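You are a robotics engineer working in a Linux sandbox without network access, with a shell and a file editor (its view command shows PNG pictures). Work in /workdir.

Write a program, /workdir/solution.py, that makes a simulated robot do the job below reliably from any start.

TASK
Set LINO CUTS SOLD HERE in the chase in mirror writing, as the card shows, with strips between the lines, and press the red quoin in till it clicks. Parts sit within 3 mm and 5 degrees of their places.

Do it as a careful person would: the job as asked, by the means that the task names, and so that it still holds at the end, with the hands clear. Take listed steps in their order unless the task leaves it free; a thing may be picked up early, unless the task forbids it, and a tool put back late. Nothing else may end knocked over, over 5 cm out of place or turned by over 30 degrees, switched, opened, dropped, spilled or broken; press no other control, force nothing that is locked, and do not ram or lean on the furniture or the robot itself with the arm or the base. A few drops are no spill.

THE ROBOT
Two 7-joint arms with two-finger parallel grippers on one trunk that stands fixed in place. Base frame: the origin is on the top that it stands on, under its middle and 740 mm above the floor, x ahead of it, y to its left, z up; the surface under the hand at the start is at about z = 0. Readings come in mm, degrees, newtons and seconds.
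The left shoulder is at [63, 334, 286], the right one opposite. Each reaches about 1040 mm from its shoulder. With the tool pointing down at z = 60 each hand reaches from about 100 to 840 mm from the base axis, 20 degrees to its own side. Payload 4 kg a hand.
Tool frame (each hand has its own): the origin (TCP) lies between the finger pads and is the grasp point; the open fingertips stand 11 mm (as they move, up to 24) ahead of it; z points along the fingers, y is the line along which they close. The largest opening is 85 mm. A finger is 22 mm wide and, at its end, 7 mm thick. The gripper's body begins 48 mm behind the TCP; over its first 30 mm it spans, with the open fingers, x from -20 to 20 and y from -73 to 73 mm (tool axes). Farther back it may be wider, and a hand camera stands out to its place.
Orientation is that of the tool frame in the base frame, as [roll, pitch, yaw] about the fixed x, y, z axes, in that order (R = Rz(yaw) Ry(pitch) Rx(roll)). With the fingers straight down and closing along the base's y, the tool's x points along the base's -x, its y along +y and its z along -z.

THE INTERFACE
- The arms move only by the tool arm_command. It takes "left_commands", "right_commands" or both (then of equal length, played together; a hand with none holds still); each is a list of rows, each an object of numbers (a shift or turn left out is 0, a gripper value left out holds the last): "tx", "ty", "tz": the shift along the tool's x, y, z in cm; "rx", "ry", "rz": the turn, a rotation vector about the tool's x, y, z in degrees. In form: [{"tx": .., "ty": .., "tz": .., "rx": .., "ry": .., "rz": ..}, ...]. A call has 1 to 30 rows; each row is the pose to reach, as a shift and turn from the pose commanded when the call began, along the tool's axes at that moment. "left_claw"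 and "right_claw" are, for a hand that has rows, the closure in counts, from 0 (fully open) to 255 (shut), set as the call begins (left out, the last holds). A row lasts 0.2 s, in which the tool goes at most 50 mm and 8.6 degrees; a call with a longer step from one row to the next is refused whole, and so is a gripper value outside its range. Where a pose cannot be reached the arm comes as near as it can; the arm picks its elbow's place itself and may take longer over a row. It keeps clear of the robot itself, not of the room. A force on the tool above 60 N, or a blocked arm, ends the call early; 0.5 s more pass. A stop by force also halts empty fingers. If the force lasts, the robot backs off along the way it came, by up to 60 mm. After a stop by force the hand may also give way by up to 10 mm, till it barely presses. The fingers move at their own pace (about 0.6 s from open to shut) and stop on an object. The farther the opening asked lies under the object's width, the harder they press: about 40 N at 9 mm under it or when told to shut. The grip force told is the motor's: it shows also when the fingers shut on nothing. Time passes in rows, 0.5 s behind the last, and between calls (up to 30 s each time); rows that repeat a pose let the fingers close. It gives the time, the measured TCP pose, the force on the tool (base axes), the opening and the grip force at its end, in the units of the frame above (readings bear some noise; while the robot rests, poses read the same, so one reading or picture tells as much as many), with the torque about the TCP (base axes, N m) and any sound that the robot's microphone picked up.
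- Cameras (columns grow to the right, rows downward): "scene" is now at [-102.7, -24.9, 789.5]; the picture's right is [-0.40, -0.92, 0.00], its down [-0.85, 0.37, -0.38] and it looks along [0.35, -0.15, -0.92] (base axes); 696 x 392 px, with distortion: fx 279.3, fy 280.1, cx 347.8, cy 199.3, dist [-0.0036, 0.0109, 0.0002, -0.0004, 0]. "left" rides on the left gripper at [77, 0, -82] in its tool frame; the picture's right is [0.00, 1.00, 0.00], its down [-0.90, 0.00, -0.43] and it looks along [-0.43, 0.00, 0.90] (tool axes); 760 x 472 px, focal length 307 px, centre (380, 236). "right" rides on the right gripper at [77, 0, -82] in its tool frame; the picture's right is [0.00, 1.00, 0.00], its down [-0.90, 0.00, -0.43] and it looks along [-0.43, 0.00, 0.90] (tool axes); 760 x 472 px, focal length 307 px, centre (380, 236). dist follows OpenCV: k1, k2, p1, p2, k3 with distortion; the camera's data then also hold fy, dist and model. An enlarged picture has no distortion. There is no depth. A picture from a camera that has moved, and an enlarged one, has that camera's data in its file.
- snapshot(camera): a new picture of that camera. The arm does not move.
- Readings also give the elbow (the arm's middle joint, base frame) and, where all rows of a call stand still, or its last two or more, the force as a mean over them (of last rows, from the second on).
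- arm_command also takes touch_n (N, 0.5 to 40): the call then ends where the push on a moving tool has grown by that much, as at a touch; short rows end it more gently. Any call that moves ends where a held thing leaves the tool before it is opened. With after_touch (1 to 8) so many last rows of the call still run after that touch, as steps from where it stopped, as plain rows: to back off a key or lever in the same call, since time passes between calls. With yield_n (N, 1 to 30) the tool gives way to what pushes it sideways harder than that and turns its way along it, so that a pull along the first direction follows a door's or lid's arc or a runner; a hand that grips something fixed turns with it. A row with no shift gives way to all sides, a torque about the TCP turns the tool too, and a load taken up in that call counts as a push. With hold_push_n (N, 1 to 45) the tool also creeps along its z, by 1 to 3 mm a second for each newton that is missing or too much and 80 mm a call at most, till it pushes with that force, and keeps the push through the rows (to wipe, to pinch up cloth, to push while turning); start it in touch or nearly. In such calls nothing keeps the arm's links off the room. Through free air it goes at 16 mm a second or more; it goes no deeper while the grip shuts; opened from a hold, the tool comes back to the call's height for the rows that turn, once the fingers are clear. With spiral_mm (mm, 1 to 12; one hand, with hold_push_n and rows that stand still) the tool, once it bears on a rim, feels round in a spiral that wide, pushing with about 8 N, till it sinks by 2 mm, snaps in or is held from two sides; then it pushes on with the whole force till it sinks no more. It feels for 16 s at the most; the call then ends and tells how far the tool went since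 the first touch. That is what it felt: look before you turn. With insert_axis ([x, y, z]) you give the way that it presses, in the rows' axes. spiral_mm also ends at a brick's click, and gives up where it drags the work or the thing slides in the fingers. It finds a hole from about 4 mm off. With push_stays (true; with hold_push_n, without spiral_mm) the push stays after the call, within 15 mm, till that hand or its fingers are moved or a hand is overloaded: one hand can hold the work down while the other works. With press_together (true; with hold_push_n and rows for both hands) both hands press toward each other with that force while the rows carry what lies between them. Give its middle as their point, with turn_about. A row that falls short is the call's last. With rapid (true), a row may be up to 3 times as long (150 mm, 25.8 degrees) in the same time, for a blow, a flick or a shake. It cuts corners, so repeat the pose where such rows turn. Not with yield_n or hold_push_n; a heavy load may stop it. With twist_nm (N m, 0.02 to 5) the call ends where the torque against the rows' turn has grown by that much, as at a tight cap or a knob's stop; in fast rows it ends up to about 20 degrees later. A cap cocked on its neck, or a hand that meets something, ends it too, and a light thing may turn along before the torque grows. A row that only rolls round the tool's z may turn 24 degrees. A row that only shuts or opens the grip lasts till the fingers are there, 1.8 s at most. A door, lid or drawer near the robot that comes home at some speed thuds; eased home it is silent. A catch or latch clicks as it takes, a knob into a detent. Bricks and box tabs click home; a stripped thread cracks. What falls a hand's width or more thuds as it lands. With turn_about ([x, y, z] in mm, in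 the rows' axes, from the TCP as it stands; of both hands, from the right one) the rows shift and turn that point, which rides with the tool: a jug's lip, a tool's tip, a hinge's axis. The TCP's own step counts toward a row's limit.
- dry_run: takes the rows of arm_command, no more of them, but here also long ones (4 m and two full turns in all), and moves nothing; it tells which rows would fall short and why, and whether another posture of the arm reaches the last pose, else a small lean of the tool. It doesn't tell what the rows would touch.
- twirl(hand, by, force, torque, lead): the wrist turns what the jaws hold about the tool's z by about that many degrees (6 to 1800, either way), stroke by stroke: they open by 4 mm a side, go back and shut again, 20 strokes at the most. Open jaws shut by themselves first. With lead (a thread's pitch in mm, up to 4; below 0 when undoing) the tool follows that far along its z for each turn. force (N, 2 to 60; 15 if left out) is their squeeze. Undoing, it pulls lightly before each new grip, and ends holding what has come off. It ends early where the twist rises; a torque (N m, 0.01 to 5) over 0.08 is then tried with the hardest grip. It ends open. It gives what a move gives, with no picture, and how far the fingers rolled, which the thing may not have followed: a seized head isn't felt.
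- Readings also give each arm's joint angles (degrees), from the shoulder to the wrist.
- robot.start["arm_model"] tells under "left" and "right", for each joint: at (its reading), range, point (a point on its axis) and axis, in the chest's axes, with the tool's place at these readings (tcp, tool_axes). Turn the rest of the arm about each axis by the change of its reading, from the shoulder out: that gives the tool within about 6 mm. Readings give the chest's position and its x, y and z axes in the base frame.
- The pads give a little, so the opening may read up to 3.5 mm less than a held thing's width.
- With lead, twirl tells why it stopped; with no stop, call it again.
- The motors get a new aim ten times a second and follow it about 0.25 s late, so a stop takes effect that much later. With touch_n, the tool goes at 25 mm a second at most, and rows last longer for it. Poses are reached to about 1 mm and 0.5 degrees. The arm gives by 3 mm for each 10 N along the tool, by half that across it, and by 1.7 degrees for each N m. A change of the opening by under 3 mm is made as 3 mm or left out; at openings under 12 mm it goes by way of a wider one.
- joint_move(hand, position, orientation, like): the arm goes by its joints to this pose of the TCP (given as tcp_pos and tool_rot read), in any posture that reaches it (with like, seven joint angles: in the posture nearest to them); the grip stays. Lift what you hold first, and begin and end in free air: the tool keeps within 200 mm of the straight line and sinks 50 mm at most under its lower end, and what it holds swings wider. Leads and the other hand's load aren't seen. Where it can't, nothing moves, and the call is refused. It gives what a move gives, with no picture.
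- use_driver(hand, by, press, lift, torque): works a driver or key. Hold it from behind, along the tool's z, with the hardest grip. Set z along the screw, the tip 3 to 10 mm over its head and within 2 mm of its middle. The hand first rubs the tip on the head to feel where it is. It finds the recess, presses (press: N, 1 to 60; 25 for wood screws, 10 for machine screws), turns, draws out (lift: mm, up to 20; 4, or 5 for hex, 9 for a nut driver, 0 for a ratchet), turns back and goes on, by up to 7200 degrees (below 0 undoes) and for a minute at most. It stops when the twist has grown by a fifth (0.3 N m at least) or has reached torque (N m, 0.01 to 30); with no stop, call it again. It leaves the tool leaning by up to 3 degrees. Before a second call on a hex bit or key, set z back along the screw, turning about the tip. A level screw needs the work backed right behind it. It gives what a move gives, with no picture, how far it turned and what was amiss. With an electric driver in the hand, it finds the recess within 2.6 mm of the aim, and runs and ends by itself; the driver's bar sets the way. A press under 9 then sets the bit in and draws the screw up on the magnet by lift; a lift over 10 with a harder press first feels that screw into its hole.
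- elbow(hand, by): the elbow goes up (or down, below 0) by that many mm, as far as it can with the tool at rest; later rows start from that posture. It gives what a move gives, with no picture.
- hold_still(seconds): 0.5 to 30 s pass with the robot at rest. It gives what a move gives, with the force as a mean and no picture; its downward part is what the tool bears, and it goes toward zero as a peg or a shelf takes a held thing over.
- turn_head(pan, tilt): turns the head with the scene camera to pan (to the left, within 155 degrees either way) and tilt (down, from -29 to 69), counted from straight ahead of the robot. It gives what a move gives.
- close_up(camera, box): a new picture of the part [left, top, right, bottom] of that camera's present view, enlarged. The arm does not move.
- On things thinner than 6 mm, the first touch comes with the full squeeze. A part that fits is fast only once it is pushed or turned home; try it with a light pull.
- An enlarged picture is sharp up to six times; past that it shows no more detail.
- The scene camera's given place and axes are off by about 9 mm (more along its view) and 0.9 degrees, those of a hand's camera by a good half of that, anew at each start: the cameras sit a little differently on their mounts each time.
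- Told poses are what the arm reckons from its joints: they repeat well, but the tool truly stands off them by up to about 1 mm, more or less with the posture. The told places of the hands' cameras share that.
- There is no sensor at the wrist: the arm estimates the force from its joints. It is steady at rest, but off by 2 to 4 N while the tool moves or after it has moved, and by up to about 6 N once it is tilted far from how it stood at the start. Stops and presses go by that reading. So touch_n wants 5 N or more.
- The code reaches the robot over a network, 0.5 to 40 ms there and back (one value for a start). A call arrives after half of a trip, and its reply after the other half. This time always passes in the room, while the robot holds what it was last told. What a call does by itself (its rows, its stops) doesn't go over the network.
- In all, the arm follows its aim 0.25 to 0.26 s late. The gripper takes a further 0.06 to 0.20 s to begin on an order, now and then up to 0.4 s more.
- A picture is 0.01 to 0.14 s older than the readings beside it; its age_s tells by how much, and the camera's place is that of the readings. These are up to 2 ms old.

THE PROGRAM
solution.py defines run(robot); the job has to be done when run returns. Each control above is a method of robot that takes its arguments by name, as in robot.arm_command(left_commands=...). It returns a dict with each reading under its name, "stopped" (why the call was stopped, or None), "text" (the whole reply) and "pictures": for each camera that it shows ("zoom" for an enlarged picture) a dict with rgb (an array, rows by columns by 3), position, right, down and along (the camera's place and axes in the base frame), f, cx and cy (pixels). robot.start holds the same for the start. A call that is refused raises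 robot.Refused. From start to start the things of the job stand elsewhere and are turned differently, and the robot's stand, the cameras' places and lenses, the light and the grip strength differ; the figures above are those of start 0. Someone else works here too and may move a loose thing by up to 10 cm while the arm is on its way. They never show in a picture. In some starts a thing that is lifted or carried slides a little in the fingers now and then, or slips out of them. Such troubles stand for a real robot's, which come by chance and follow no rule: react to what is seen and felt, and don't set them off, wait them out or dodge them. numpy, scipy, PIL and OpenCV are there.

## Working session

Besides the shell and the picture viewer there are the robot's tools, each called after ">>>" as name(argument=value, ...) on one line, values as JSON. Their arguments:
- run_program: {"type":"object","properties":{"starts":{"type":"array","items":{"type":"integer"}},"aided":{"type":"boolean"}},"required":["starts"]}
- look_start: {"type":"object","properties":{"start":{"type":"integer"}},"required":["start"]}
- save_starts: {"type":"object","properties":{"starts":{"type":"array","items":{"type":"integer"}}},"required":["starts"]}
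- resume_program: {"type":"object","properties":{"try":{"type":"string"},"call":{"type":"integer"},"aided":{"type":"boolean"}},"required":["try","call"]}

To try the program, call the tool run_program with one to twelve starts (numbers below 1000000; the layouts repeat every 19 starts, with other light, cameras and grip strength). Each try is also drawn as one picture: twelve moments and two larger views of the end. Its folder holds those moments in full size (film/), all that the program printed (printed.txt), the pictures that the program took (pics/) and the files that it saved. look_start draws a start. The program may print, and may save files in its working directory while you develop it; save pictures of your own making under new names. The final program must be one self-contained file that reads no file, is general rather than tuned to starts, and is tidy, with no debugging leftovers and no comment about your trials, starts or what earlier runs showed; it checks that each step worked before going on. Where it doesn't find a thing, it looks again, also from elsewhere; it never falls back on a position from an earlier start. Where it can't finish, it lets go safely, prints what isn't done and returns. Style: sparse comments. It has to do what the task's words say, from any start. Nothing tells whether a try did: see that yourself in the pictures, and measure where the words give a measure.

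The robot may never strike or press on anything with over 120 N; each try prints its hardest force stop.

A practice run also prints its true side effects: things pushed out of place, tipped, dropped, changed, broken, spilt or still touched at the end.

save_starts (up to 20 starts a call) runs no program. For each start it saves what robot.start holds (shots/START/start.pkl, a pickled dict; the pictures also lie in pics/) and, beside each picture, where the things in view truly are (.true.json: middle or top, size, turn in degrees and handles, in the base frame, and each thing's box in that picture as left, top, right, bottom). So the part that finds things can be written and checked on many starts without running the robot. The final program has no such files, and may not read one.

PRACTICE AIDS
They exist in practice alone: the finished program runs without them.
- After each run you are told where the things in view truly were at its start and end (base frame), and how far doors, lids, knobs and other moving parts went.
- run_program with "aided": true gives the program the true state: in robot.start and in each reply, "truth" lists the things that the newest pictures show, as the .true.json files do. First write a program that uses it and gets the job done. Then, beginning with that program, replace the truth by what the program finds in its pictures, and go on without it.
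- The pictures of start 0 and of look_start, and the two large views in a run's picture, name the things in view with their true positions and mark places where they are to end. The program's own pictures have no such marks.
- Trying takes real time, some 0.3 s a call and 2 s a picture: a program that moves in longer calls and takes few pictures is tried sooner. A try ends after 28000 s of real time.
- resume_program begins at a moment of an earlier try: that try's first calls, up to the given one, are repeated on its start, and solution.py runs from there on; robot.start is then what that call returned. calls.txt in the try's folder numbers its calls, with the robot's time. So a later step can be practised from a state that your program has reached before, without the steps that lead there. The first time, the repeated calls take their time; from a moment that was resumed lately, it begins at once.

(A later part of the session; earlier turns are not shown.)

```bash
cd /workdir && cat dev/src/c_room.py dev/src/d_arm.py
```

```text
# ---------------------------------------------------------------- reach and room

SHOULDER = dict(left=np.array([60, 330, 285.8]), right=np.array([60, -330, 285.8]))
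UPPER, FORE, WRIST, LIMITS = 420.8, 314.4, 309.5, 8
# The room that is left to the wall and the boards, before and after the cameras are calibrated.
FIRST_DOUBT, DOUBT = 35.0, 14.0
CAMERA, GAZE = np.array([77.0, 0, -82]), np.array([-0.31, 0, 0.95])


def state_of(pose):
    """Place, yaw and lean of a tool pose: the numbers in which ways are planned."""
    lean = unit(np.cross([0, 0, -1], pose[:3, 2])) * np.degrees(np.arccos(np.clip(-pose[2, 2], -1, 1)))
    return np.r_[pose[:3, 3], yaw_of(twist(np.r_[0, 0, 0, -lean]) @ pose @ DOWN), lean[:2]]


def poses_of(states):
    poses = np.tile(np.eye(4), (len(states), 1, 1))
    lean = Rotation.from_rotvec(states[:, [4, 5, 3]] * [1, 1, 0], degrees=True)
    poses[:, :3, :3] = (lean * Rotation.from_rotvec(states[:, 3:4] * [0, 0, 1], degrees=True)).as_matrix()
    poses[:, :3, 3] = states[:, :3]
    return poses @ DOWN


def between(start, end, step, turn=7.5):
    """Tool poses from one state to another, gentle at both ends."""
    change = end - start
    count = max(np.linalg.norm(change[:3]) / step, (abs(change[3]) + np.linalg.norm(change[4:])) / turn)
    ticks = np.arange(int(np.ceil(count + 1)))
    shares = np.cumsum(np.minimum(1, np.minimum(ticks + 1, ticks[::-1] + 1) / 2))
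    return poses_of(start + change * (shares / shares[-1])[:, None])


def posture(side, poses):
    """With the elbow up: the elbow's places, the arm's bearings, the last joint, and how far each limit is."""
    reach = poses[:, :3, 3] - WRIST * poses[:, :3, 2] - SHOULDER[side]
    length = np.linalg.norm(reach, axis=1)
    bearing = np.arctan2(reach[:, 1], reach[:, 0])
    lift = np.arccos(reach[:, 2] / length) - np.arccos(
        np.clip((UPPER ** 2 + length ** 2 - FORE ** 2) / (2 * UPPER * length), -1, 1))
    bend = np.arccos(np.clip((length ** 2 - UPPER ** 2 - FORE ** 2) / (2 * UPPER * FORE), -1, 1))
    elbow = SHOULDER[side] + UPPER * Rotation.from_euler("ZY", np.c_[bearing, lift]).apply([0, 0, 1])
    forearm = Rotation.from_euler("ZY", np.c_[bearing, lift + bend]).as_matrix()
    wrist = forearm.transpose(0, 2, 1) @ poses[:, :3, :3] * [-1, -1, 1]
    roll, pitch = np.degrees([np.arctan2(wrist[:, 1, 2], wrist[:, 0, 2]), np.arccos(wrist[:, 2, 2].clip(-1, 1))])
    last, bearing = np.degrees([np.arctan2(wrist[:, 2, 1], -wrist[:, 2, 0]), bearing])
    angles = np.c_[pitch - 10, 110 - pitch, 110 - abs(roll), 165 - abs(last), 150 - abs(bearing)]
    return elbow, bearing, last, np.c_[length - 251, 727 - length, np.hypot(*reach.T[:2]) - 200, 3 * angles]


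def hand_shape(gap):
    """The hand as balls in the tool's frame: rows of x, y, z and radius."""
    half, tip = gap / 2, fingertip(gap)
    finger = [(x, half + y, tip - z, 0) for x in (-11, 0, 11) for y, z in ((0, 0), (7, 0), (14, 13), (14, 25))]
    one_side = np.array(finger + [(0, half + 12, tip - 42, 17), (0, 30 + half / 2, -48, 24), (85, 42, -95, 24)])
    middle = [(85, 0, -95, 24), (50, 0, -125, 35), (0, 0, -68, 32)] + [(0, 0, -z, 47) for z in range(115, 320, 48)]
    return np.vstack([one_side, one_side * [1, -1, 1, 1], middle])


def arm_shape(side, poses, elbows, hand):
    """Middles and radii of the balls that make up the arm at each pose."""
    wrists = poses[:, :3, 3] - WRIST * poses[:, :3, 2]
    links = [elbows + share * (wrists - elbows) for share in (0, 0.25, 0.5, 0.75)]
    links += [elbows + share * (SHOULDER[side] - elbows) for share in (0.2, 0.4, 0.6)]
    middles = hand[:, :3] @ poses[:, :3, :3].transpose(0, 2, 1) + poses[:, None, :3, 3]
    return np.concatenate([middles, np.stack(links, axis=1)], axis=1), np.r_[hand[:, 3], [58] * len(links)]


class Room:
    """What is known of the things on and around the table."""

    def __init__(self):
        self.chase = self.wall = self.outline = None
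        self.boards, self.loose, self.done, self.doubt, self.locked = {}, [], [], FIRST_DOUBT, False

    def listen(self, reply):
        """A snap tells that the quoin has gone home, a pop that it has come loose again."""
        for sound in re.findall("snap|click|pop", str(reply.get("heard"))):
            self.locked = sound != "pop"

    def set_parts(self):
        return [Part(slot.kind, self.chase @ slot.pose) for slot in self.done]

    def parts(self):
        return self.loose + self.set_parts()

    def strays(self):
        return [part for part in self.loose if on_chase(self.chase, [part.middle(), *part.outline()], -3).any()]

    def lies_level(self, part):
        """Whether a part stands upright, on the table or wholly on the chase's bed."""
        outline = apply(np.linalg.inv(self.chase), part.outline())[:, :2]
        in_chase = part.pose[2, 3] < BED + 1 and (abs(outline) < np.add(INNER, 1.5)).all()
        return part.stands_on_table() or in_chase and slant(part.pose) < 1

    def off_wall(self, point):
        return -relative(self.wall, frame(*point))[1, 3]

    def floors(self, point):
        """Heights on which a part may lie at this point."""
        return (0, BED, RIM) if on_chase(self.chase, point, 25) else (0,)

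    def filled_to(self):
        return min([slot.y - SIZE[slot.kind][1] / 2 for slot in self.done], default=INNER[1])

    def screens(self):
        return board_boxes(self.boards, 2) + [solid for part in self.set_parts() for solid in part.boxes(1.5)]

    def shunned(self):
        """The air over the chase and over the set type, where nothing should fall."""
        shapes = [(self.chase, np.multiply(size, 2)) for size in (OUTER, HANDLE)]
        shapes += [(part.pose, SIZE[part.kind]) for part in self.set_parts()]
        return [box(pose, *corners((*size[:2], 2000))[[0, -1]], 25) for pose, size in shapes]

    def boxes(self, beside=None):
        """Obstacles, leaving out the part or the chase that the hand is to work at."""
        found = [box(frame(), (-120, -40, 0), (50, 40, 900), 15)]
        found += [box(frame(*place[:2]), (-42, -42, 0), (42, 42, 330), 18) for place in SHOULDER.values()]
        # Higher up the wall gets more room, as the elbow's way is not known closely; then comes the shelf.
        found += [box(self.wall, (-3000, -depth, height), (3000, 1000, 3000), 12)
                  for depth, height in ((self.doubt, -1000), (65, 480), (SHELF_DEPTH, SHELF_HEIGHT))]
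        found += board_boxes(self.boards, self.doubt)
        if "card" not in self.boards:
            # As long as the card has not been seen, all the place beside the sheet is kept for it.
            leaning = self.boards["sheet"] @ frame(roll=-LEAN)
            found += [box(leaning, (200, -50, 0), (520, 130, BOARDS["card"][1]), self.doubt)]
        if beside is self.chase:
            parts = [part for part in self.loose if part not in self.strays()]
        else:
            parts = [part for part in self.parts() if part is not beside]
            found += [box(self.chase, (-OUTER[0], -OUTER[1], 0), (*OUTER, BED), 1.5),
                      box(self.chase, (-HANDLE[0], OUTER[1], 0), (*HANDLE, RIM), 2.5)]
            for pose in (self.chase, self.chase @ frame(yaw=180)):
                found += [box(pose, (INNER[0], -OUTER[1], 0), (*OUTER, RIM), 2),
                          box(pose, (-OUTER[0], INNER[1], 0), (*OUTER, RIM), 2)]
        return found + [solid for part in parts for solid in part.boxes(2.5)]


def clearances(side, poses, hand, obstacles):
    """For each pose, how far it keeps from each limit of the arm and each obstacle; below 0 is too near."""
    poses = np.asarray(poses)
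    elbows, _, _, limits = posture(side, poses)
    middles, radii = arm_shape(side, poses, elbows, hand)
    gaps = [(box_distance(apply(inverse, middles), low, high) - radii).min(1) - margin
            for inverse, low, high, margin in obstacles]
    return np.c_[limits, np.array(gaps).T, (middles[..., 2] - 1.2 * radii).min(1) - 1]


# ---------------------------------------------------------------- arms

class Camera:
    def __init__(self, robot, name, room, arm=None):
        self.robot, self.name, self.room, self.arm = robot, name, room, arm
        self.fix, self.gains, self.wide, self.mount = np.zeros(6), np.ones(3, np.float32), None, None

    def view(self, reply, name):
        self.room.listen(reply)
        picture = reply["pictures"][name]
        if not self.arm:
            return View(picture, self.fix, self.gains, self.room)
        view = View(dict(picture, position=apply(self.arm.tool, CAMERA)), self.fix, self.gains, self.room)
        view.hide_fingers(self.arm.tool, self.arm.gap)
        return view

    def carrier(self):
        return self.arm.tool if self.arm else frame()

    def look(self):
        reply = self.robot.snapshot(camera=self.name)
        gains = white_balance(reply["pictures"][self.name]["rgb"])
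        self.gains = self.gains if gains is None else gains
        self.wide = self.view(reply, self.name)
        self.mount = relative(self.carrier(), self.wide.told)
        return self.wide

    def enlarge(self, point, zoom):
        """A close-up of what lies around a point."""
        size = np.array(self.wide.rgb.shape[1::-1])
        half = size / np.clip(zoom, 1, 6) / 2
        middle = np.clip(self.wide.project(point, self.carrier() @ self.mount @ twist(self.fix)), half, size - half)
        bounds = [int(round(value)) for value in np.r_[middle - half, middle + half]]
        return self.view(self.robot.close_up(camera=self.name, box=bounds), "zoom")


class Arm:
    def __init__(self, robot, side, room):
        self.robot, self.side, self.room = robot, side, room
        self.camera = Camera(robot, side, room, self)
        self.other = self.held = self.seen = None
        self.parked, self.calibrated, self.width, self.trail = False, False, 0.0, []
        self.read(robot.start)
        self.aim, self.at_rest = self.tool, self.bulk()

    def read(self, reply):
        def reading(name):
            return np.array(reply[f"{self.side}_{name}"], float)

        self.room.listen(reply)
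        self.tool = frame(*reading("tcp_pos"), *reading("tool_rot")[::-1])
        self.gap, self.force, self.elbow = float(reading("finger_gap")), reading("contact_force"), reading("elbow")
        self.joints = reading("joint angles")
        self.flipped = self.joints[5] < 0
        self.last_joint = wrap(self.joints[6] + 180 * self.flipped) * (1 if self.side == "left" else -1)

    def rows(self, poses):
        steps = np.array([untwist(relative(self.aim, pose)) for pose in poses]) / [10, 10, 10, 1, 1, 1]
        return [dict(zip(("tx", "ty", "tz", "rx", "ry", "rz"), step)) for step in steps.tolist()]

    def follow(self, poses, opening=None, **options):
        """Moves through the poses, a row each; why it was stopped, if it was."""
        if opening is not None:
            counts = np.interp(opening, (0, 11.2, 22, 32, 52, 85.2), (255, 220, 190, 160, 100, 0))
            options[f"{self.side}_claw"] = int(round(counts))
        self.parked = False
        for batch in np.array_split(np.array(poses), (len(poses) + 20) // 21):
            reply = self.robot.arm_command(**{f"{self.side}_commands": self.rows(batch)}, **options)
            self.read(reply)
            if self.held and self.gap < self.width - 4:
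                kind, self.held, self.aim = self.held.kind, None, self.tool
                raise Trouble(f"the {kind} slipped out of the fingers")
            lag = untwist(relative(batch[-1], self.tool))
            pushing, short = "hold_push_n" in options, np.linalg.norm(lag[:3]) > 6 or np.linalg.norm(lag[3:]) > 3
            if reply["stopped"] or pushing or short:
                self.aim = self.tool
                return reply["stopped"] or not pushing and "fell short"
            # The commanded pose is never told, so it is tracked and drawn toward the readings in free air.
            self.aim = batch[-1] @ twist(lag * (0 if "touch_n" in options else 0.25))
        return None

    def line(self, goals, step, start=None):
        """Poses along straight lines through the goals."""
        poses, state = [], state_of(self.aim if start is None else start)
        for goal in goals:
            end = state_of(goal)
            end[3] = state[3] + wrap(end[3] - state[3])
            poses, state = poses + list(between(state, end, step, min(7.5, step))), end
        return poses

    def grip(self, opening):
        self.follow([self.aim] * 3, opening)
        self.width = self.gap

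    def tips_at(self, point):
        """The pose, turned as now, that has the lowest corner of the shut fingertips at the point's height."""
        shift = point - apply(self.aim, (0, 0, fingertip(0))) + (0, 0, 11 * abs(self.aim[2, 0]))
        return frame(*shift) @ self.aim

    def let_go(self, wider):
        self.held = None
        self.grip(self.gap + wider)

    def rise(self, height=55.0, opening=None):
        """Lifts the hand straight up until the fingers and what they hold are this high."""
        lowest = apply(self.aim, self.shape()[self.shape()[:, 3] == 0, :3])[:, 2].min()
        if lowest < height - 1:
            self.follow(self.line([frame(z=height - lowest) @ self.aim], 12), opening)

    def see_held(self):
        """Measures how the part sits in the fingers: once it is gripped, and then how far it has slid down."""
        held, edges = self.held, part_edges(self.held.kind)
        view = self.camera.enlarge(apply(self.tool @ held.pose, (0, 0, 8)), 3.5 if held.kind in WIDTH else 1.6)
        if self.seen is None:
            pose, share = fit_part(view, held.kind, self.tool @ held.pose, (3, 2, 1, 0.6), GRIPPED)
        else:
            fits = [view.fit(edges, frame(z=-slide) @ view.pose @ self.seen, (0.7, 0.6), (0.05, 0.2, 1, 0, 0.3, 0.3))
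                    for slide in range(8)]
            pose, share = fits[np.argmax([share - 0.01 * slide for slide, (_, share) in enumerate(fits)])]
        if share < 0.48:
            raise Trouble(f"the {held.kind} does not sit well in the fingers")
        self.seen, held.pose = relative(view.pose, pose), relative(self.tool, pose)

    def shape(self, opening=None):
        hand, held = hand_shape(self.gap if opening is None else opening), self.held
        if held:
            points = np.vstack([corners(SIZE[held.kind]) * (share, 1, 1) for share in (1, 0.35)])
            hand = np.vstack([hand, np.c_[apply(held.pose, points), np.zeros(len(points))]])
        return hand

    def bulk(self):
        """The arm as it stands, as obstacles for the other one."""
        middles, radii = arm_shape(self.side, self.tool[None], self.elbow[None], self.shape())
        return [box(frame(*middle), 0, 0, radius + 25) for middle, radius in zip(middles[0], radii) if radius > 0]

    def obstacles(self, beside=None):
        return self.room.boxes(beside) + self.other.at_rest

    def room_at(self, poses, hand=None, beside=None):
        """For each pose, the least distance from the arm's limits and the least from any obstacle."""
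        gaps = clearances(self.side, poses, self.shape() if hand is None else hand, self.obstacles(beside))
        return gaps[:, :LIMITS].min(1), gaps[:, LIMITS:].min(1)

    def detours(self, start, end):
        """Stops to try on a way: round the shoulder, round the chase, back the way the hand came, and at random."""
        hub = SHOULDER[self.side][:2] @ (1, 1j)
        ends = np.array([start[:2], end[:2]]) @ (1, 1j) - hub
        middle = hub + abs(ends).mean() * np.exp(1j * np.angle(ends).mean())
        yield np.r_[middle.real, middle.imag, (start + end)[2:] / 2]
        if self.held:
            around = product((-105, 0, 105), (self.room.filled_to() - 50, -150, 180), [0])
            places = apply(self.room.chase, list(around))[:, :2]
            legs = np.linalg.norm(places[:, None] - [start[:2], end[:2]], axis=2)
            for index in np.argsort(legs.sum(1)):
                yield np.r_[places[index], (start + legs[index, 0] / legs[index].sum() * (end - start))[2:]]
        yield from (start + shift for shift in self.trail)
        random = np.random.default_rng(0)
        for spread in np.linspace(0.2, 2, 500):
            offset = spread * random.normal(size=6) * [90, 90, 60 * spread, 35, 10, 10]
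            offset[2] = abs(offset[2])
            yield start + random.uniform(-0.2, 1.2, 3).clip(0, 1)[[0, 0, 0, 1, 2, 2]] * (end - start) + offset

    def route(self, goal, opening, shunned=()):
        """The states at the corners of a free way to the goal that carries nothing over what is shunned; or None."""
        start, end = state_of(self.aim), state_of(goal)
        _, bearings, lasts, _ = posture(self.side, np.array([self.aim, goal]))
        turn = bearings[1] - bearings[0] - lasts[1] + self.last_joint + wrap(lasts[0] - self.last_joint)
        end[3] = start[3] + turn + wrap(end[3] - start[3] - turn)
        hand, obstacles = self.shape(max(self.gap, opening or 0)), self.obstacles()

        def gaps(poses):
            aside = [box_distance(apply(inverse, poses[:, :3, 3]), low, high) - margin
                     for inverse, low, high, margin in shunned]
            return np.column_stack([clearances(self.side, poses, hand, obstacles), *aside])

        allowed = np.minimum(gaps(np.array([self.aim, goal])).min(0), 0) - 1

        def free(poses):
            return (gaps(poses) >= allowed).all()

        def extend(ways, stop):
            nearest = sorted(ways[1:], key=lambda way: np.linalg.norm(way[-1] - stop))[:2]
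            return next((way + [stop] for way in ways[:1] + nearest if free(between(way[-1], stop, 22))), None)

        def tightened(way):
            """Draws the stops of a high way down and in, so that what is carried cannot fall far."""
            for _, index, axes in product(range(4), range(1, len(way) - 1), (1, np.eye(6)[2])):
                before, stop, after = way[index - 1:index + 2]
                if stop[2] > max(start[2], end[2]) + 15:
                    nearer = (stop + share * axes * ((before + after) / 2 - stop) for share in (0.7, 0.4, 0.15))
                    way[index] = next((new for new in nearer if free(between(before, new, 22))
                                       and free(between(new, after, 22))), stop)
            return way

        if free(between(start, end, 22)):
            return [start, end]
        trees = [[start]], [[end]]
        for stop in self.detours(start, end):
            if free(poses_of(stop[None])):
                ways = [extend(tree, stop) for tree in trees]
                if all(ways):
                    way = ways[0] + ways[1][-2::-1]
                    return tightened(way) if self.held else way
                for tree, way in zip(trees, ways):
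                    tree += [way] if way else []
        return None

    def travel(self, goal, opening=None):
        stops = self.held and self.route(goal, opening, self.room.shunned()) or self.route(goal, opening)
        if stops is None:
            raise Blocked(f"the {self.side} hand finds no free way")
        self.trail = [stop - stops[-1] for stop in stops[-2::-1]]
        poses = np.vstack([between(a, b, 35) for a, b in zip(stops, stops[1:])] + [[goal]])
        # The elbow wanders as the hand moves, so it is put back up: more often near the wall or with a leaning hand.
        rows = int(np.interp(self.room.off_wall(SHOULDER[self.side]), (150, 350, 550), (3, 6, 20)))
        rows = min(rows, 5) if poses[:, 2, 2].max() > -0.9 else rows
        for batch in np.array_split(poses, (len(poses) + rows - 1) // rows):
            self.raise_elbow(30 + 2 * rows)
            stopped = self.follow(batch, opening)
            if stopped:
                raise Blocked(f"the {self.side} hand was stopped on its way: {stopped}")
        self.raise_elbow(30 + 2 * rows)

    def raise_elbow(self, leeway):
        if np.linalg.norm(posture(self.side, self.tool[None])[0][0] - self.elbow) > leeway:
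            self.read(self.robot.elbow(hand=self.side, by=300))
        swing, lift, spin, bend, roll, pitch, last = self.joints
        # An upright upper arm may have spun about itself, or the wrist flipped over; either would run into a stop.
        spun = abs(spin) > 80 and abs(lift) < 30
        if spun and self.tool[2, 3] > 130 or self.flipped and self.tool[2, 3] > 300:
            angles = Rotation.from_matrix(self.aim[:3, :3]).as_euler("xyz", degrees=True)
            roll, last = wrap(np.add((roll, last), 180 * self.flipped))
            like = [swing - spin, lift * np.cos(np.radians(spin)), 0, bend, roll, abs(pitch), last]
            with suppress(self.robot.Refused):
                self.read(self.robot.joint_move(hand=self.side, position=self.aim[:3, 3].tolist(),
                                                orientation=angles.tolist(), like=[float(angle) for angle in like]))

    def get_clear(self):
        """Shifts the hand, without turning it, the shortest way to where the whole arm has room."""
        shifts = np.array(sorted(product(range(-180, 181, 30), repeat=3), key=np.linalg.norm))
        ways = state_of(self.aim) + np.c_[shifts, 0 * shifts][:, None] * np.linspace(0, 1, 5)[:, None]
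        gaps = clearances(self.side, poses_of(ways.reshape(-1, 6)), self.shape(), self.obstacles())
        lack = np.minimum(gaps.reshape(len(shifts), 5, -1), 0)
        steady = (np.diff(lack, axis=1) > -0.5).all((1, 2))
        best = np.where(steady, lack[:, -1].sum(1), -np.inf).argmax()
        stopped = best and self.follow(between(ways[best, 0], ways[best, -1], 20))
        if stopped:
            raise Blocked(f"the {self.side} arm is hemmed in")

    def travel_to_best(self, goals, costs, opening=None):
        """Goes to the cheapest of the goals that it can get to; whether there was one."""
        reach, room = self.room_at(goals, self.shape(opening))
        costs = np.asarray(costs) + 30 * ramp(-reach, -40, 0) + 30 * ramp(-room, -20, 0)
        for index in [index for index in np.argsort(costs) if min(reach[index], room[index]) > 0][:5]:
            try:
                self.travel(goals[index], opening)
                return True
            except Blocked:
                self.rise()
        return False

    def face(self, point, distance, yaw=None, slope=8):
        """Brings the hand's camera to look down at a point, about `slope` off the vertical."""
        goals, costs = [], []
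        yaw = state_of(self.aim)[3] if yaw is None else yaw
        for turn, pitch, more in product(range(-180, 180, 15), (15, 0, -15, -30, 30), (0, 60, 140)):
            pose = frame(yaw=yaw + turn, pitch=pitch) @ DOWN
            pose[:3, 3] = point - apply(pose, CAMERA + GAZE * (distance + more))
            if pose[2, 3] > 80:
                goals.append(pose)
                costs.append(0.6 * abs(turn) + abs(18 - pitch - slope) + more / 3)
        return self.travel_to_best(goals, costs, 85)

    def park(self):
        """Raises the hand and swings it out of the way of the other arm and of the scene camera."""
        if self.parked:
            return
        self.rise()
        outward = 1 if self.side == "left" else -1
        goals, costs = [], []
        perches = ((400, 380, 0), (290, 400, 0), (290, 470, 0), (750, 470, -40), (880, 470, -60))
        for bearing, turn, (radius, height, pitch) in product(range(75, -40, -5), (0, -90, 90, 180), perches):
            swing = frame(*SHOULDER[self.side][:2], height, outward * bearing)
            goals.append(swing @ frame(x=radius, pitch=pitch) @ frame(yaw=180 + turn) @ DOWN)
            spin = abs(wrap(state_of(goals[-1])[3] - state_of(self.aim)[3]))
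            costs.append(-3 * bearing + (height + abs(radius - 400) / 2 + spin) / 10)
        if not self.travel_to_best(goals, costs):
            raise Blocked(f"the {self.side} arm cannot get out of the way")
        self.parked, self.at_rest = True, self.bulk()
```

```bash
cd /workdir && cat dev/src/e_plan.py
```

```text
# ---------------------------------------------------------------- what goes where, and how it is held

HOVER, PRESS, MOST_LEAN, NO_WAY = 42.0, 0.7, 62.0, 1000


class Slot:
    """A part's place in the chase, with all before it pushed up to the head and the right side."""

    def __init__(self, kind, x, y, ends_line=False):
        self.kind, self.x, self.y, self.ends_line = kind, x, y, ends_line
        self.pose, self.setback = frame(x, y, BED), 19.0 if kind == "strip" else 0.0

    def way_in(self):
        """Poses of the part in the chase: it comes down with room to spare and slides up to its neighbours."""
        x, y = self.x, self.y - self.setback
        if self.kind in WIDTH and not self.ends_line:
            return [frame(x - 3, y - 3, 30), frame(x - 3, y - 3, BED + 1), frame(x + PRESS, y + PRESS, BED + 1),
                    frame(x, y, BED)]
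        if self.kind in WIDTH:
            level = RIM + 2.5
            return [frame(x - 3, y - 2.5, 30), frame(x - 3, y - 2.5, level), frame(x + PRESS, y - 2.5, level),
                    frame(x + PRESS / 2, y - 2.5, BED + 1), frame(x + PRESS / 2, y + PRESS, BED + 1), frame(x, y, BED)]
        if self.kind == "quoin":
            level = RIM + 2.5
            return [frame(x, y - 3, 32), frame(x, y - 3, level), frame(x, y + 1 + PRESS, level), frame(x, y, level),
                    frame(x, y, BED + 4)]
        return [frame(x - 2.5, y, 32), frame(x - 2.5, y, RIM + 4), frame(x - 2.5, y, RIM, pitch=4.5),
                frame(x + PRESS / 2, y, RIM, pitch=4.5), frame(x + PRESS / 2, y, RIM - 5), frame(x, y, BED)]


def layout():
    slots, y = [], INNER[1]
    for line in LINES:
        if slots:
            slots.append(Slot("strip", INNER[0] - 50, y - 8))
            y -= 16
        x = INNER[0]
        for index, letter in enumerate(line, 1):
            slots.append(Slot(letter, x - WIDTH[letter] / 2, y - 15, index == len(line)))
            x -= WIDTH[letter]
        y -= 30
    return slots + [Slot("quoin", 0, (y - INNER[1]) / 2)]


class Grip:
    """A way to hold a part: the tool's pose in the part's frame, the width held and the opening before."""

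    def __init__(self, part, tips, width, spare, cost):
        self.part, self.width, self.opening, self.cost = part, width, width + 2 * spare, cost
        self.pose = tips @ DOWN @ frame(z=-fingertip(width))

    def tools(self, pose):
        return [frame(z=height) @ pose @ self.pose for height in (0, HOVER / 2, HOVER)]


def setting_grips(part, lean):
    """Grips that keep the fingers above the rim and off the letter beside."""
    kind, grips = part.kind, []
    flips = (0, 180) if kind in SYMMETRIC else (0,)
    for flip, yaw, pitch, spare in product(flips, (0, 180), {lean, -lean}, (12, 8, 5)):
        slope = np.sin(np.radians(pitch))
        if kind in WIDTH:
            x, z, width = min(0, WIDTH[kind] / 2 - 13.5 - 8 * max(slope, 0)), RIM - BED + 1 + 11 * abs(slope), 30
        else:
            x, z, width = (0, 4 + 5 * abs(slope), 16) if kind == "strip" else (0, KNOB[2] - 7, KNOB[1])
        tips = frame(yaw=flip) @ frame(x, 0, z, pitch=pitch) @ frame(yaw=yaw)
        grips.append((flip, Grip(part, tips, width, spare, 12 - spare)))
    return grips


def fetching_grips(part):
    """Any grip that will do to shift an upright part, leaning if need be."""
    kind, grips = part.kind, []
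    length, depth, height = KNOB if kind == "quoin" else SIZE[kind]
    sides = [(0, depth), (180, depth)] + [(90, length), (270, length)] * (kind in WIDTH)
    skews = (0, -14, 14) if kind in WIDTH else (0,)
    shifts = (0, -25, 25) if kind == "strip" else (0,) if part.stands_on_table() else (0, -7, 7)
    pitches, rolls = range(-60, 61, 10), (0, -10, 10)
    for (yaw, width), skew, x, pitch, roll, spare in product(sides, skews, shifts, pitches, rolls, (12, 7)):
        low = 11 * abs(np.sin(np.radians(pitch))) + (width / 2 + spare + 7) * abs(np.sin(np.radians(roll)))
        z = max(height - (11 if part.stands_on_table() else 6), low + 2)
        cost = abs(pitch) + 3 * abs(roll) + 2 * abs(skew) + abs(x) / 2 + 2 * (12 - spare)
        if z < height - 4:
            grips.append(Grip(part, frame(x, 0, z, yaw + skew, pitch, roll), width, spare, cost))
    return grips


def turning_grips(part):
    """Grips on a tipped part, from above or leaning far enough to turn it over."""
    kind, grips = part.kind, []
    length, depth, height = part.solids()[-1]
    axes = [(frame(), depth), (frame(yaw=90), length), (frame(roll=90), height)]
    backs = dict(quoin=(0,), strip=(3,)).get(kind, (0, 4))
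    for (axis, width), pitch, flip, back, spare in product(axes, range(-180, 180, 15), (0, 180), backs, (12, 7)):
        tips = frame(z=height / 2) @ axis @ frame(pitch=pitch) @ frame(z=back, yaw=flip)
        if kind == "quoin" and width == length:
            if abs(pitch) > 90:
                continue
            tips = frame(z=11 * abs(tips[2, 0])) @ tips
        placed = part.pose @ tips
        if width < 60 and abs(placed[2, 1]) < 0.5 and slant(placed) < MOST_LEAN:
            cost = slant(placed) / 2 + 40 * placed[2, 0] + 2 * (12 - spare) + 3 * back
            grips.append(Grip(part, tips, width, spare, cost))
    return grips


def landings(grip):
    """The stances in which this grip can lay its part down, no more tipped than it is now."""
    part, options = grip.part, stances(grip.part.kind)
    if part.kind == "strip" and part.turns_needed():
        # A strip is too long to be held by its ends: it is tilted until it rolls over when let go.
        options.append(frame(z=7) @ stance("strip", roll=40))
    return [Part(part.kind, option) for option in options
            if slant(option @ grip.pose @ DOWN) < MOST_LEAN and slant(option) < slant(part.pose) + 45]


def settled(kind, pose):
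    """The part once it has been let go at this pose."""
    return Part(kind, pose, sure=False) if slant(pose) > 45 else Part(kind, frame(*pose[:2, 3], 0, yaw_of(pose)))


def strain(arm, grips, poses, beside, opening=None):
    """How hard it is to be at these parts' poses with these grips; infinite where the arm cannot."""
    result = np.zeros(len(grips))
    openings = np.array([grip.opening if opening is None else grip.width + opening for grip in grips])
    for value in np.unique(openings):
        chosen = np.flatnonzero(openings == value)
        tools = np.array([grips[index].tools(poses[index]) for index in chosen])
        gaps = arm.room_at(tools.reshape(-1, 4, 4), hand_shape(value), beside)
        reach, room = np.reshape(gaps, (2, len(chosen), -1)).min(2)
        costs = 25 * ramp(-reach, -60, 0) + 10 * ramp(-room, -3, 0)
        result[chosen] = np.where(np.minimum(reach, room) > 0, costs, np.inf)
    return result
```

```bash
cd /workdir && sed -n 1,300p dev/src/f_job.py
```

```text
# ---------------------------------------------------------------- the job

class Job:
    def __init__(self, robot):
        self.robot, self.room = robot, Room()
        self.left, self.right = self.arms = [Arm(robot, side, self.room) for side in ("left", "right")]
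        self.left.other, self.right.other = self.right, self.left
        self.scene, self.active = Camera(robot, "scene", self.room), self.left
        self.slots, self.unclear, self.vain, self.failed, self.restarts = layout(), [], [], [], 0

    # -- finding things

    def see_board(self, camera, view, name):
        pose, score = find_board(view, name)
        if name == "card" and 0.2 < score < 0.75:
            pose, score = find_board(camera.enlarge(apply(pose, (0, 60, 100)), view.grain(pose[:3, 3]) / 1.2), name)
        if score > dict(card=0.45, sheet=0.58)[name]:
            self.room.boards[name] = pose

    def map_room(self):
        room, view = self.room, self.scene.look()
        for name in BOARDS:
            self.see_board(self.scene, view, name)
        if room.boards:
            room.wall, room.outline = find_wall(view, room.boards), table_outline(view)
        return view

    def get_bearings(self):
        room = self.room
        for pan, tilt in ((0, 62), (-30, 55), (30, 55), (0, 45)):
            self.robot.turn_head(pan=pan, tilt=tilt)
            view = self.map_room()
            room.chase = find_chase(view) if room.chase is None else room.chase
            if room.chase is not None and "sheet" in room.boards:
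                break
        else:
            raise Trouble("the chase and the instruction sheet were not both found")
        for arm in self.arms:
            arm.get_clear()
            arm.at_rest = arm.bulk()
        for arm in self.arms:
            arm.park()
        self.map_room()
        self.calibrate_cameras()
        self.find_card()

    def calibrate_cameras(self):
        """Finds how the cameras truly sit, with the chase as the gauge; it must not move meanwhile."""
        room = self.room
        self.find_chase_again()
        before = find_chase(self.scene.enlarge(room.chase[:3, 3], 1.6), room.chase)
        for arm in self.arms:
            arm.calibrated = room.off_wall(SHOULDER[arm.side]) > 250 and self.calibrate_hand(arm)
        if not any(arm.calibrated for arm in self.arms):
            raise Trouble("neither hand's camera gets a steady view of the chase")
        self.clear_hands()
        view = self.scene.enlarge(room.chase[:3, 3], 1.6)
        after = find_chase(view, room.chase)
        if after is not None:
            if before is not None and apart(before, after) > 6:
                raise Trouble("the chase was moved while it was measured")
            self.scene.fix = calibrate([view], [after], room.chase)[0]
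            self.map_room()

    def find_card(self):
        sheet = self.room.boards["sheet"]
        for arm, x in product(self.arms[::-1], (330, 220)):
            if "card" not in self.room.boards:
                self.use(arm)
                if arm.face(apply(sheet, (x, -20, 60)), 420, yaw_of(sheet) + 90):
                    self.see_board(arm.camera, arm.camera.look(), "card")

    def calibrate_hand(self, arm):
        """Corrects a hand's camera from views of the empty chase from all sides; whether they agree."""
        self.use(arm)
        offset = self.room.chase[:3, 3] - SHOULDER[arm.side]
        outward, views, seen = np.degrees(np.arctan2(offset[1], offset[0])), [], []
        for turn, distance in ((50, 260), (120, 190), (180, 310), (240, 190), (310, 240)):
            if arm.face(self.room.chase[:3, 3], distance, outward + turn):
                view = arm.camera.look()
                chase = find_chase(view, self.room.chase)
                if chase is not None:
                    views.append(view), seen.append(chase)
                    self.room.chase = chase
        if len(views) < 3:
            return False
        fix, chase, misfit = calibrate(views, seen)
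        if misfit < 0.6:
            arm.camera.fix, self.room.chase = fix, chase
        return misfit < 0.6

    def find_chase_again(self):
        self.clear_hands()
        chase = find_chase(self.scene.look(), None, self.room.filled_to())
        self.room.chase = self.room.chase if chase is None else chase

    def plausible(self, point):
        """Whether a point is on the table, within an arm's length, and not one that was surveyed in vain."""
        return (cv2.pointPolygonTest(self.room.outline, (float(point[0]), float(point[1])), True) > 8
                and any(np.linalg.norm(point - shoulder) < 1090 for shoulder in SHOULDER.values())
                and all(np.linalg.norm(point - other) > 30 for other in self.vain))

    def accounted(self, name, point):
        """Whether a spot of colour belongs to a known part; a strip's fringe may pass for wood."""
        return any(part.distance(point) < (11 if colour_of(part.kind) == name else 5 if part.stands_on_table() else -99)
                   for part in self.room.loose)

    def refresh(self, view):
        """Finds anew the known parts that a view shows from near by; those that it found."""
        room = self.room
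        room.loose = [part for part in room.loose if view.from_above(part.middle(), 2, 2.5)["table"].mean() < 0.6]
        near = [part for part in room.loose if view.grain(part.middle()) < 1.1 and view.shows(part.middle())[0]]
        return [part for part in near if part.sure and find_again(view, part)]

    def identify_stray(self, view, name, point):
        """The missing part that lies at a spot, tipped over or on the chase; or None."""
        room, kinds = self.room, tuple(kind for kind in self.missing() if colour_of(kind) == name)
        if not 0 < len(kinds) < 3:
            return None
        quoin = Part("quoin", room.chase @ self.slots[-1].pose)
        if name == "quoin" and quoin.distance(point) < 11:
            return quoin if len(self.remaining()) == 1 and sits_at(view, name, quoin.pose) else None
        part = identify(view, kinds, point, BED) if on_chase(room.chase, point) else None
        if part:
            return Part(part.kind, part.pose, room.lies_level(part))
        _, share, pose, kind = lyings([view], kinds, point, room.floors(point))[0]
        return Part(kind, pose, sure=False) if share > 0.4 else None

    def survey(self, part):
        """Makes sure how a tipped or stray part lies, with views from above and from three sides."""
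        point, views = part.middle(), []
        arm = self.face(point, 190)
        if arm:
            views, yaw = [arm.camera.look()], state_of(arm.aim)[3]
            views += [arm.camera.look() for turn in (0, 120, 240) if arm.face(point, 190, yaw + turn, 33)]
        self.room.loose.remove(part)
        kinds = [kind for kind in self.missing() if colour_of(kind) == colour_of(part.kind)]
        found = views and kinds and locate(views, kinds, point)
        if found:
            self.room.loose.append(found)
        else:
            self.vain.append(point)

    def look_around(self, camera):
        """Brings the list of loose parts up to date with all that a camera shows."""
        room, view = self.room, camera.look()
        self.refresh(view)
        closes, doubtful = [], []
        for name, point in spots(view, (room.outline.min(0), room.outline.max(0)), room.chase):
            wanted = self.plausible(point) and (name != "quoin" or name in self.missing())
            if not wanted or view.grain(point) > (2 if camera.arm else 5.5) or self.accounted(name, point):
                continue
            ring = point + (35 if name == "wood" else 70) * np.array([(1, 0, 0), (-1, 0, 0), (0, 1, 0), (0, -1, 0)])
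            close = next((close for close in closes if close.shows(ring).all()), None)
            if close is None:
                close = camera.enlarge(point, view.grain(point) / 0.7)
                closes.append(close)
            part = None if on_chase(room.chase, point) else identify(close, kinds_of(name), point)
            if part and not on_chase(room.chase, part.outline(), -2).any():
                room.loose = [other for other in room.loose if apart(other.pose, part.pose) > 14] + [part]
            doubtful.append((name, point, close))
        self.unclear = []
        for name, point, close in doubtful:
            if not self.accounted(name, point):
                part = self.identify_stray(close, name, point)
                room.loose += [part] if part else []
                self.unclear += [] if part else [point]

    def balance(self):
        """For each kind, how many more parts are needed than are known."""
        counts = Counter(slot.kind for slot in self.remaining())
        counts.subtract(part.kind for part in self.room.loose)
        return counts

    def missing(self):
        return list(+self.balance())

    def surplus(self):
        """The loose parts of which there seem to be too many, so that one may have been misread."""
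        return [part for part in self.room.loose if self.balance()[part.kind] < 0]

    def face(self, point, distance):
        """The arm that has brought its camera over a point, or None."""
        for arm in sorted(self.arms, key=lambda arm: abs(np.linalg.norm(point - SHOULDER[arm.side]) - 500)
                          + 400 * (not arm.calibrated) + 80 * (arm is not self.active)):
            self.use(arm)
            if arm.face(point, distance):
                return arm
        return None

    def hiding_places(self):
        """Places on the table that the scene camera does not see, those near the chase first."""
        bare, points = table_map(self.scene.look())
        hidden = points[::8, ::8][cv2.blur(bare.astype(np.float32), (9, 9))[::8, ::8] < 0.3]
        hidden = [point for point in hidden if self.plausible(point) and self.room.off_wall(point) > 150]
        return sorted(hidden, key=lambda point: np.linalg.norm(point - self.room.chase[:3, 3]))

    def search(self):
        """Looks for the missing parts, first with the scene camera and then with the hands."""
        self.clear_hands()
        self.look_around(self.scene)
        places, visited = self.unclear + self.hiding_places() if self.missing() else [], []
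        while self.missing():
            left = [point for point in [part.middle() for part in self.surplus()] + places
                    if all(np.linalg.norm(point - other) > 110 for other in visited)]
            if not left:
                return self.start_over(f"no {self.missing()[0]} was found")
            visited.append(left[0])
            arm = self.face(left[0], 260)
            if arm:
                doubted = [part for part in self.surplus() if part.distance(left[0]) < 110]
                self.room.loose = [part for part in self.room.loose if part not in doubted]
                self.look_around(arm.camera)

    def start_over(self, reason):
        """Forgets all that is known of the loose parts, unless that has not helped before."""
        self.restarts += 1
        if self.restarts > 2:
            raise Lost(reason)
        self.room.loose, self.vain, self.room.doubt = [], [], DOUBT

    # -- handling parts

    def use(self, arm):
        arm.other.park()
        self.active = arm

    def clear_hands(self):
        self.active.park()
        self.active.other.park()

    def slot_plans(self, part, slot):
        """(cost, arm, grip, flip) for each way to hold a part in its slot, leaning only if the slot needs it."""
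        for lean in (0, 6, 12, 18):
            flips, grips = zip(*setting_grips(part, lean))
            goals, plans = [self.room.chase @ frame(slot.x, slot.y - slot.setback, BED, flip) for flip in flips], []
            for arm in (arm for arm in self.arms if arm.calibrated):
                costs = strain(arm, grips, goals, self.room.chase, 6) + 12 * (arm is not self.active)
                plans += [(cost + grip.cost + self.penalty(arm, grip, goal), arm, grip, flip)
                          for cost, grip, flip, goal in zip(costs, grips, flips, goals) if np.isfinite(cost)]
            if plans:
                return plans
        raise Lost(f"no hand reaches the place of the {slot.kind}")

    def setting_plans(self, part, slot):
        """Those of the slot's plans with which the part can be taken from where it lies."""
        plans, ready = [], part.sure and self.room.lies_level(part)
        for arm, group in groupby(self.slot_plans(part, slot) if ready else [], lambda plan: plan[1]):
            costs, _, grips, flips = zip(*group)
            costs += strain(arm, grips, [part.pose] * len(grips), part)
            plans += [(cost + self.penalty(arm, grip, part.pose), arm, grip, flip)
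                      for cost, grip, flip in zip(costs, grips, flips) if np.isfinite(cost)]
        return plans

    def fetching_plans(self, part, turns):
        """(cost, arm, grip, stance) for each way to take a part and lay it down so that it needs so many more turns."""
        grips, plans = turning_grips(part) if part.turns_needed() else fetching_grips(part), []
        for arm in self.arms:
            for cost, grip in zip(strain(arm, grips, [part.pose] * len(grips), part), grips):
                if np.isfinite(cost):
                    cost += grip.cost + self.penalty(arm, grip, part.pose) + 150 * (not arm.calibrated)
                    plans += [(cost + slant(lying.pose @ grip.pose @ DOWN) / 2, arm, grip, lying.pose)
                              for lying in landings(grip) if lying.turns_needed() == turns]
        return plans

    def penalty(self, arm, grip, pose):
        """Ways to hold a part at a pose that are like those that have failed there are tried last."""
        tool = pose @ grip.pose
        return sum(60 for side, failed in self.failed if side == arm.side and apart(failed, tool) < 15
                   and np.linalg.norm(untwist(relative(failed, tool))[3:]) < 15)

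    def free_places(self, kind):
        """Bare places on the table with room for such a part, those near the chase first."""
        bare, points = table_map(self.scene.look())
        room, needed = cv2.distanceTransform(bare, cv2.DIST_L2, 5)[::5, ::5] * 5, 50 if kind in WIDTH else 75
        places = [point for point in points[::5, ::5][room > needed]
                  if all(part.distance(point) > needed for part in self.room.loose)]
        return sorted(places, key=lambda point: np.linalg.norm(point - self.room.chase[:3, 3]))[:200:2]

    def prospects(self, part):
        """How hard it is to take the next step with a part that lies so."""
        slot = next((slot for slot in self.remaining() if slot.kind == part.kind), None)
        if part.turns_needed():
            plans = self.fetching_plans(part, part.turns_needed() - 1)
        else:
            plans = self.setting_plans(part, slot) if slot else [[0]]
        return min((plan[0] for plan in plans), default=np.inf)

    def resting_places(self, arm, grip, lying, places):
        """(cost, pose) for some poses on the table to which this grip can bring its part."""
        poses = [frame(*place, yaw) @ lying for place in places for yaw in range(0, 360, 30)]
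        costs = strain(arm, [grip] * len(poses), poses, grip.part) + np.arange(len(poses)) // 12
        found = []
        for index in [index for index in np.argsort(costs) if np.isfinite(costs[index])][:120:2]:
            onward = min(self.prospects(settled(grip.part.kind, poses[index])), NO_WAY)
            found.append((costs[index] + onward, poses[index]))
            if sum(cost < NO_WAY for cost, _ in found) > 7:
                break
```

```bash
cd /workdir && sed -n 300,600p dev/src/f_job.py
```

```text
                break
        return found

    def fetch(self, parts):
        """Stands one of the parts up, or shifts it to where an arm can go on with it; whether there is a way."""
        self.clear_hands()
        places = self.free_places(parts[0].kind)
        for turns in range(3):
            plans = [plan for part in parts for plan in self.fetching_plans(part, turns)]
            for _, arm, grip, lying in sorted(plans, key=lambda plan: plan[0])[:12]:
                found = [(cost, pose) for cost, pose in self.resting_places(arm, grip, lying, places) if cost < NO_WAY]
                if found:
                    if self.approach(arm, grip):
                        self.pick(arm, grip)
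                        self.put_down(arm, found)
                    return True
        return False

    def bring_near(self, parts):
        """Fetches one of the parts; if all are hemmed in, goes nearer to the boards or shifts a neighbour."""
        room = self.room
        for part in parts:
            if not part.sure:
                return self.survey(part)
        if self.fetch(parts):
            return
        neighbours = [other for other in room.loose if other.sure and other not in parts
                      and any(apart(other.pose, part.pose) < 90 for part in parts)]
        if any(self.fetch([other]) for other in neighbours):
            return
        room.doubt -= 4.5
        if room.doubt < -5:
            self.start_over(f"no hand can get at the {parts[0].kind}")

    def approach(self, arm, grip):
        """Brings the open hand over a part and looks; whether the grip can be made as planned."""
        part, planned = grip.part, grip.part.pose
        self.use(arm)
        self.failed.append((arm.side, planned @ grip.pose))
        arm.travel(grip.tools(planned)[-1], grip.opening)
        view = arm.camera.look()
        found = part in self.refresh(view)
        hidden = part in self.room.loose and part.stands_on_table() and not view.unscreened(part.outline()).all()
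        if not found and not hidden:
            self.room.loose = [other for other in self.room.loose if other is not part]
            self.look_around(arm.camera)
            return False
        self.failed.pop()
        shift, turn = np.linalg.norm(untwist(relative(planned, part.pose)).reshape(2, 3), axis=1)
        if shift > 20 or turn > 10:
            return False
        return min(gap.min() for gap in arm.room_at(grip.tools(part.pose), hand_shape(grip.opening), part)) > -1

    def pick(self, arm, grip):
        part = grip.part
        low, _, high = grip.tools(part.pose)
        self.failed.append((arm.side, low))
        self.room.loose.remove(part)
        arm.follow(arm.line([frame(z=-HOVER / 3) @ high], 12))
        stopped = arm.follow(arm.line([low], 4.5), touch_n=8)
        if stopped:
            raise Trouble(f"the fingers met something on their way down to the {part.kind}")
        arm.grip(max(grip.width - 12, 0))
        if not -5 < arm.gap - grip.width < 8:
            arm.let_go(grip.opening - arm.gap)
            raise Trouble(f"the fingers did not close squarely on the {part.kind}")
        arm.held, arm.seen = Part(part.kind, relative(arm.tool, part.pose)), None
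        self.failed.pop()

    def put_down(self, arm, places):
        held = arm.held
        arm.rise(HOVER)
        goals = [frame(z=HOVER) @ pose @ np.linalg.inv(held.pose) for _, pose in places]
        if not places or not arm.travel_to_best(goals, [cost for cost, _ in places]):
            raise Trouble(f"there is no way to put the {held.kind} down")
        low = frame(z=-HOVER) @ arm.aim
        arm.follow(arm.line([frame(z=12) @ low], 10))
        arm.follow(arm.line([low], 2), touch_n=6)
        reached = min((pose for _, pose in places), key=lambda pose: abs(pose - low @ held.pose).sum())
        self.room.loose.append(settled(held.kind, reached))
        arm.let_go(12)
        arm.rise()

    def see_chase(self, view, slot):
        """Finds the chase anew, most truly at the slot."""
        edges = chase_edges(self.room.filled_to())
        rough, _ = view.fit(edges, self.room.chase, (6, 3))
        chase, share = view.fit(edges, rough, (2, 1.2), (5, 5, 0.3, 0.3, 0.3, 3))
        ends, _, _, visible = view.edge_points(edges[edges[:, 3] != 0], chase, 1.2)
        if share < 0.42 or len(ends) < 0.6 * visible.sum():
            raise Trouble("the chase is not where it was")
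        self.room.chase = frame(*apply(chase, (slot.x, slot.y, RIM))[:2], 0, yaw_of(chase)) @ frame(-slot.x, -slot.y)
        return self.room.chase

    def place(self, arm, slot, flip):
        def tool(pose):
            return self.room.chase @ pose @ frame(yaw=flip) @ np.linalg.inv(arm.held.pose)

        arm.see_held()
        arm.rise(HOVER)
        arm.travel(tool(frame(slot.x - 3, slot.y - slot.setback - 3, HOVER)))
        self.failed.append((arm.side, arm.aim))
        self.see_chase(arm.camera.look(), slot)
        arm.see_held()
        first, *tools = [tool(pose) for pose in slot.way_in()]
        arm.follow(arm.line([first], 8))
        for force in (12, 18, 24):
            stopped = arm.follow(arm.line(tools, 2.5), touch_n=force)
            now, goal = (apply(pose, arm.held.pose[:3, 3]) for pose in (arm.tool, tools[-1]))
            if now[2] < BED + 2.3 or slot.kind != "strip" and (not stopped or now[2] < BED + 5):
                self.failed.pop()
                arm.let_go(8)
                return arm.rise(HOVER)
            if now[2] > RIM - 1.2:
                break
            # It has entered but rubs, and the hand has given way; or a strip's free end has caught on the rim.
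            shift = now - goal + 2 * (slot.kind == "strip") * self.room.chase[:3, 0]
            tools = [frame(*shift) @ tools[-1], frame(*shift[:2]) @ tools[-1]]
        raise Trouble(f"the {slot.kind} met something on its way in")

    def push_strip(self, arm, slot, setback):
        """Slides the strip up to the line with the thin ends of the shut fingers, and draws them well back."""
        def tips(back, z=BED + 7):
            return arm.tips_at(apply(self.room.chase, (0, slot.y - 15 - back, z)))

        arm.follow(arm.line([tips(setback + 7, 34)], 6), 0)
        stopped = arm.follow(arm.line([tips(setback + 7), tips(6)], 4), touch_n=10)
        if not stopped:
            arm.follow(arm.line([tips(-2)], 1), touch_n=8)
        away = frame(*-9 * self.room.chase[:3, 1]) @ arm.aim
        arm.follow(arm.line([away], 4) + [away] + arm.line([frame(z=HOVER) @ away], 10, away), touch_n=25)

    def press_quoin(self, arm, slot):
        """Presses on the quoin's knob with the shut fingers, harder each time, until it clicks and stays in."""
        top = arm.tips_at(apply(self.room.chase @ slot.pose, (0, 0, KNOB[2])))
        for _ in range(3):
            arm.follow(arm.line([frame(z=16) @ top], 6) + [frame(z=16) @ top] * 3, 0)
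            arm.follow(arm.line([top], 1.5), touch_n=6)
            for force in (18, 27, 36, 45, 45):
                arm.follow([arm.aim] * 12, hold_push_n=force, insert_axis=(-arm.aim[2, :3]).tolist())
                if self.room.locked:
                    break
            # The arm has given under the push, which is eased off slowly.
            arm.follow(arm.line([frame(z=force / 2 + 3) @ arm.aim], force / 30))
            arm.rise()
            if self.room.locked:
                return
        raise Trouble("the quoin does not click in")

    def misplaced(self, arm, slots):
        """The slots whose part is not seen in place, neither from here nor from two other sides."""
        for turn in (None, 60, -120):
            middle = apply(self.room.chase, np.mean([slot.pose[:3, 3] for slot in slots], axis=0))
            if turn is None or arm.face(middle, 210, state_of(arm.aim)[3] + turn):
                view = arm.camera.look()
                slots = [slot for slot in slots if not sits_at(view, slot.kind, self.see_chase(view, slot) @ slot.pose)]
            if not slots:
                break
        return slots

    def finish(self, arm, slot, setback):
        """Pushes a strip or the quoin home, and checks that the part sits in its place."""
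        if slot.kind == "quoin":
            self.press_quoin(arm, slot)
        for _ in range(3 if slot.kind == "strip" else 1):
            over = arm.aim
            if slot.kind == "strip":
                self.push_strip(arm, slot, setback)
            if not self.misplaced(arm, [slot]):
                return self.room.done.append(slot)
            arm.travel(frame(z=15) @ over)
        raise Trouble(f"the {slot.kind} does not sit in its place")

    def lies_ready(self, part, slot):
        """Whether a part lies in its place, or in the chase so that it only has to be pushed home."""
        place = relative(self.room.chase @ slot.pose, part.pose)
        (x, y, z), turn = place[:3, 3], abs(yaw_of(place))
        turn = min(turn, 180 - turn) if slot.kind in SYMMETRIC else turn
        leeway, most_turn = (2.5, 4.5) if slot.kind in WIDTH else (4.5, 11)
        behind = slot.y + INNER[1] - 32 if slot.kind == "strip" else leeway
        return (part.kind == slot.kind and max(turn, slant(place)) < most_turn
                and abs(x) < leeway and -behind < y < leeway and z < leeway + 1.5)

    def finish_in_place(self, part, slot):
        room = self.room
        _, arm, grip, flip = min(self.slot_plans(part, slot), key=lambda plan: plan[0])
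        setback = max(slot.y - relative(room.chase, part.pose)[1, 3], 0)
        self.use(arm)
        arm.travel(room.chase @ frame(slot.x, slot.y - setback, HOVER, flip) @ grip.pose)
        self.see_chase(arm.camera.look(), slot)
        room.loose.remove(part)
        self.finish(arm, slot, setback)

    def advance(self, slot):
        """Sets the slot's part, or else takes a step toward it."""
        if self.missing():
            return self.search()
        parts = self.room.strays()[:1] or [part for part in self.room.loose if part.kind == slot.kind]
        plans = [plan for part in parts if part.kind == slot.kind for plan in self.setting_plans(part, slot)]
        if self.lies_ready(parts[0], slot) and not (plans and slot.kind in WIDTH):
            return self.finish_in_place(parts[0], slot)
        if not plans:
            return self.bring_near(parts)
        _, arm, grip, flip = min(plans, key=lambda plan: plan[0])
        if self.approach(arm, grip):
            self.pick(arm, grip)
            self.place(arm, slot, flip)
            self.finish(arm, slot, slot.setback)

    def empty_hand(self):
        arm = self.active
        if arm.held:
            arm.rise(HOVER)
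            now = Part(arm.held.kind, arm.tool @ arm.held.pose)
            grip = Grip(now, frame(), arm.width, 7, 0)
            grip.pose, places = np.linalg.inv(arm.held.pose), self.free_places(now.kind)
            options = [self.resting_places(arm, grip, lying.pose, places) for lying in landings(grip)]
            self.put_down(arm, sum(options, []))
        arm.rise()

    def take_stock(self):
        """After a mishap: empties the hand, and finds the chase, what is set in it and the loose parts anew."""
        room = self.room
        self.empty_hand()
        self.find_chase_again()
        self.look_around(self.scene)
        arm = self.face(room.chase[:3, 3], 240)
        if arm and arm.calibrated:
            latest = [slot for slot in room.done if slot.y < room.filled_to() + 20]
            wrong = self.misplaced(arm, latest) if latest else []
            room.done = [slot for slot in room.done if slot not in wrong]
            room.loose = [part for part in room.loose if part not in room.strays()]
            self.look_around(arm.camera)

    def inspect(self):
        """Looks the locked forme over and takes the hands away."""
        room = self.room
        arm = self.face(room.chase[:3, 3], 240) or self.active
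        wrong = self.misplaced(arm, [slot for slot in self.slots if slot.kind != "strip"])
        self.clear_hands()
        if not room.locked:
            room.done.remove(self.slots[-1])
            raise Trouble("the quoin has come loose")
        if wrong:
            room.done = [slot for slot in room.done if slot not in wrong]
            raise Lost("not every part is in its place")

    def remaining(self):
        return [slot for slot in self.slots if slot not in self.room.done]

    def work(self):
        tries, ready, shaken = Counter(), False, False
        while True:
            slot = next(iter(self.remaining()), None)
            tries[slot] += 1 if ready else 6
            if tries[slot] > 30:
                raise Lost("too many tries have failed")
            try:
                if not ready:
                    self.get_bearings()
                    tries.clear()
                elif shaken:
                    self.take_stock()
                elif slot:
                    self.room.doubt = DOUBT if tries[slot] == 1 else self.room.doubt
                    self.advance(slot)
                else:
                    return self.inspect()
                ready, shaken = True, False
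            except Trouble as trouble:
                print(f"Trying again: {trouble}.")
                shaken = True

    def give_up(self):
        for step in (self.empty_hand, self.clear_hands):
            with suppress(Trouble, Lost, self.robot.Refused):
                if self.room.wall is not None and self.room.chase is not None:
                    step()


def run(robot):
    job = Job(robot)
    try:
        job.work()
        print("Done: the lines are set and the quoin has clicked in.")
    except (Trouble, Lost, robot.Refused) as trouble:
        job.give_up()
        print(f"Not done: {trouble}. Not in place: {', '.join(slot.kind for slot in job.remaining()) or 'nothing'}.")
```

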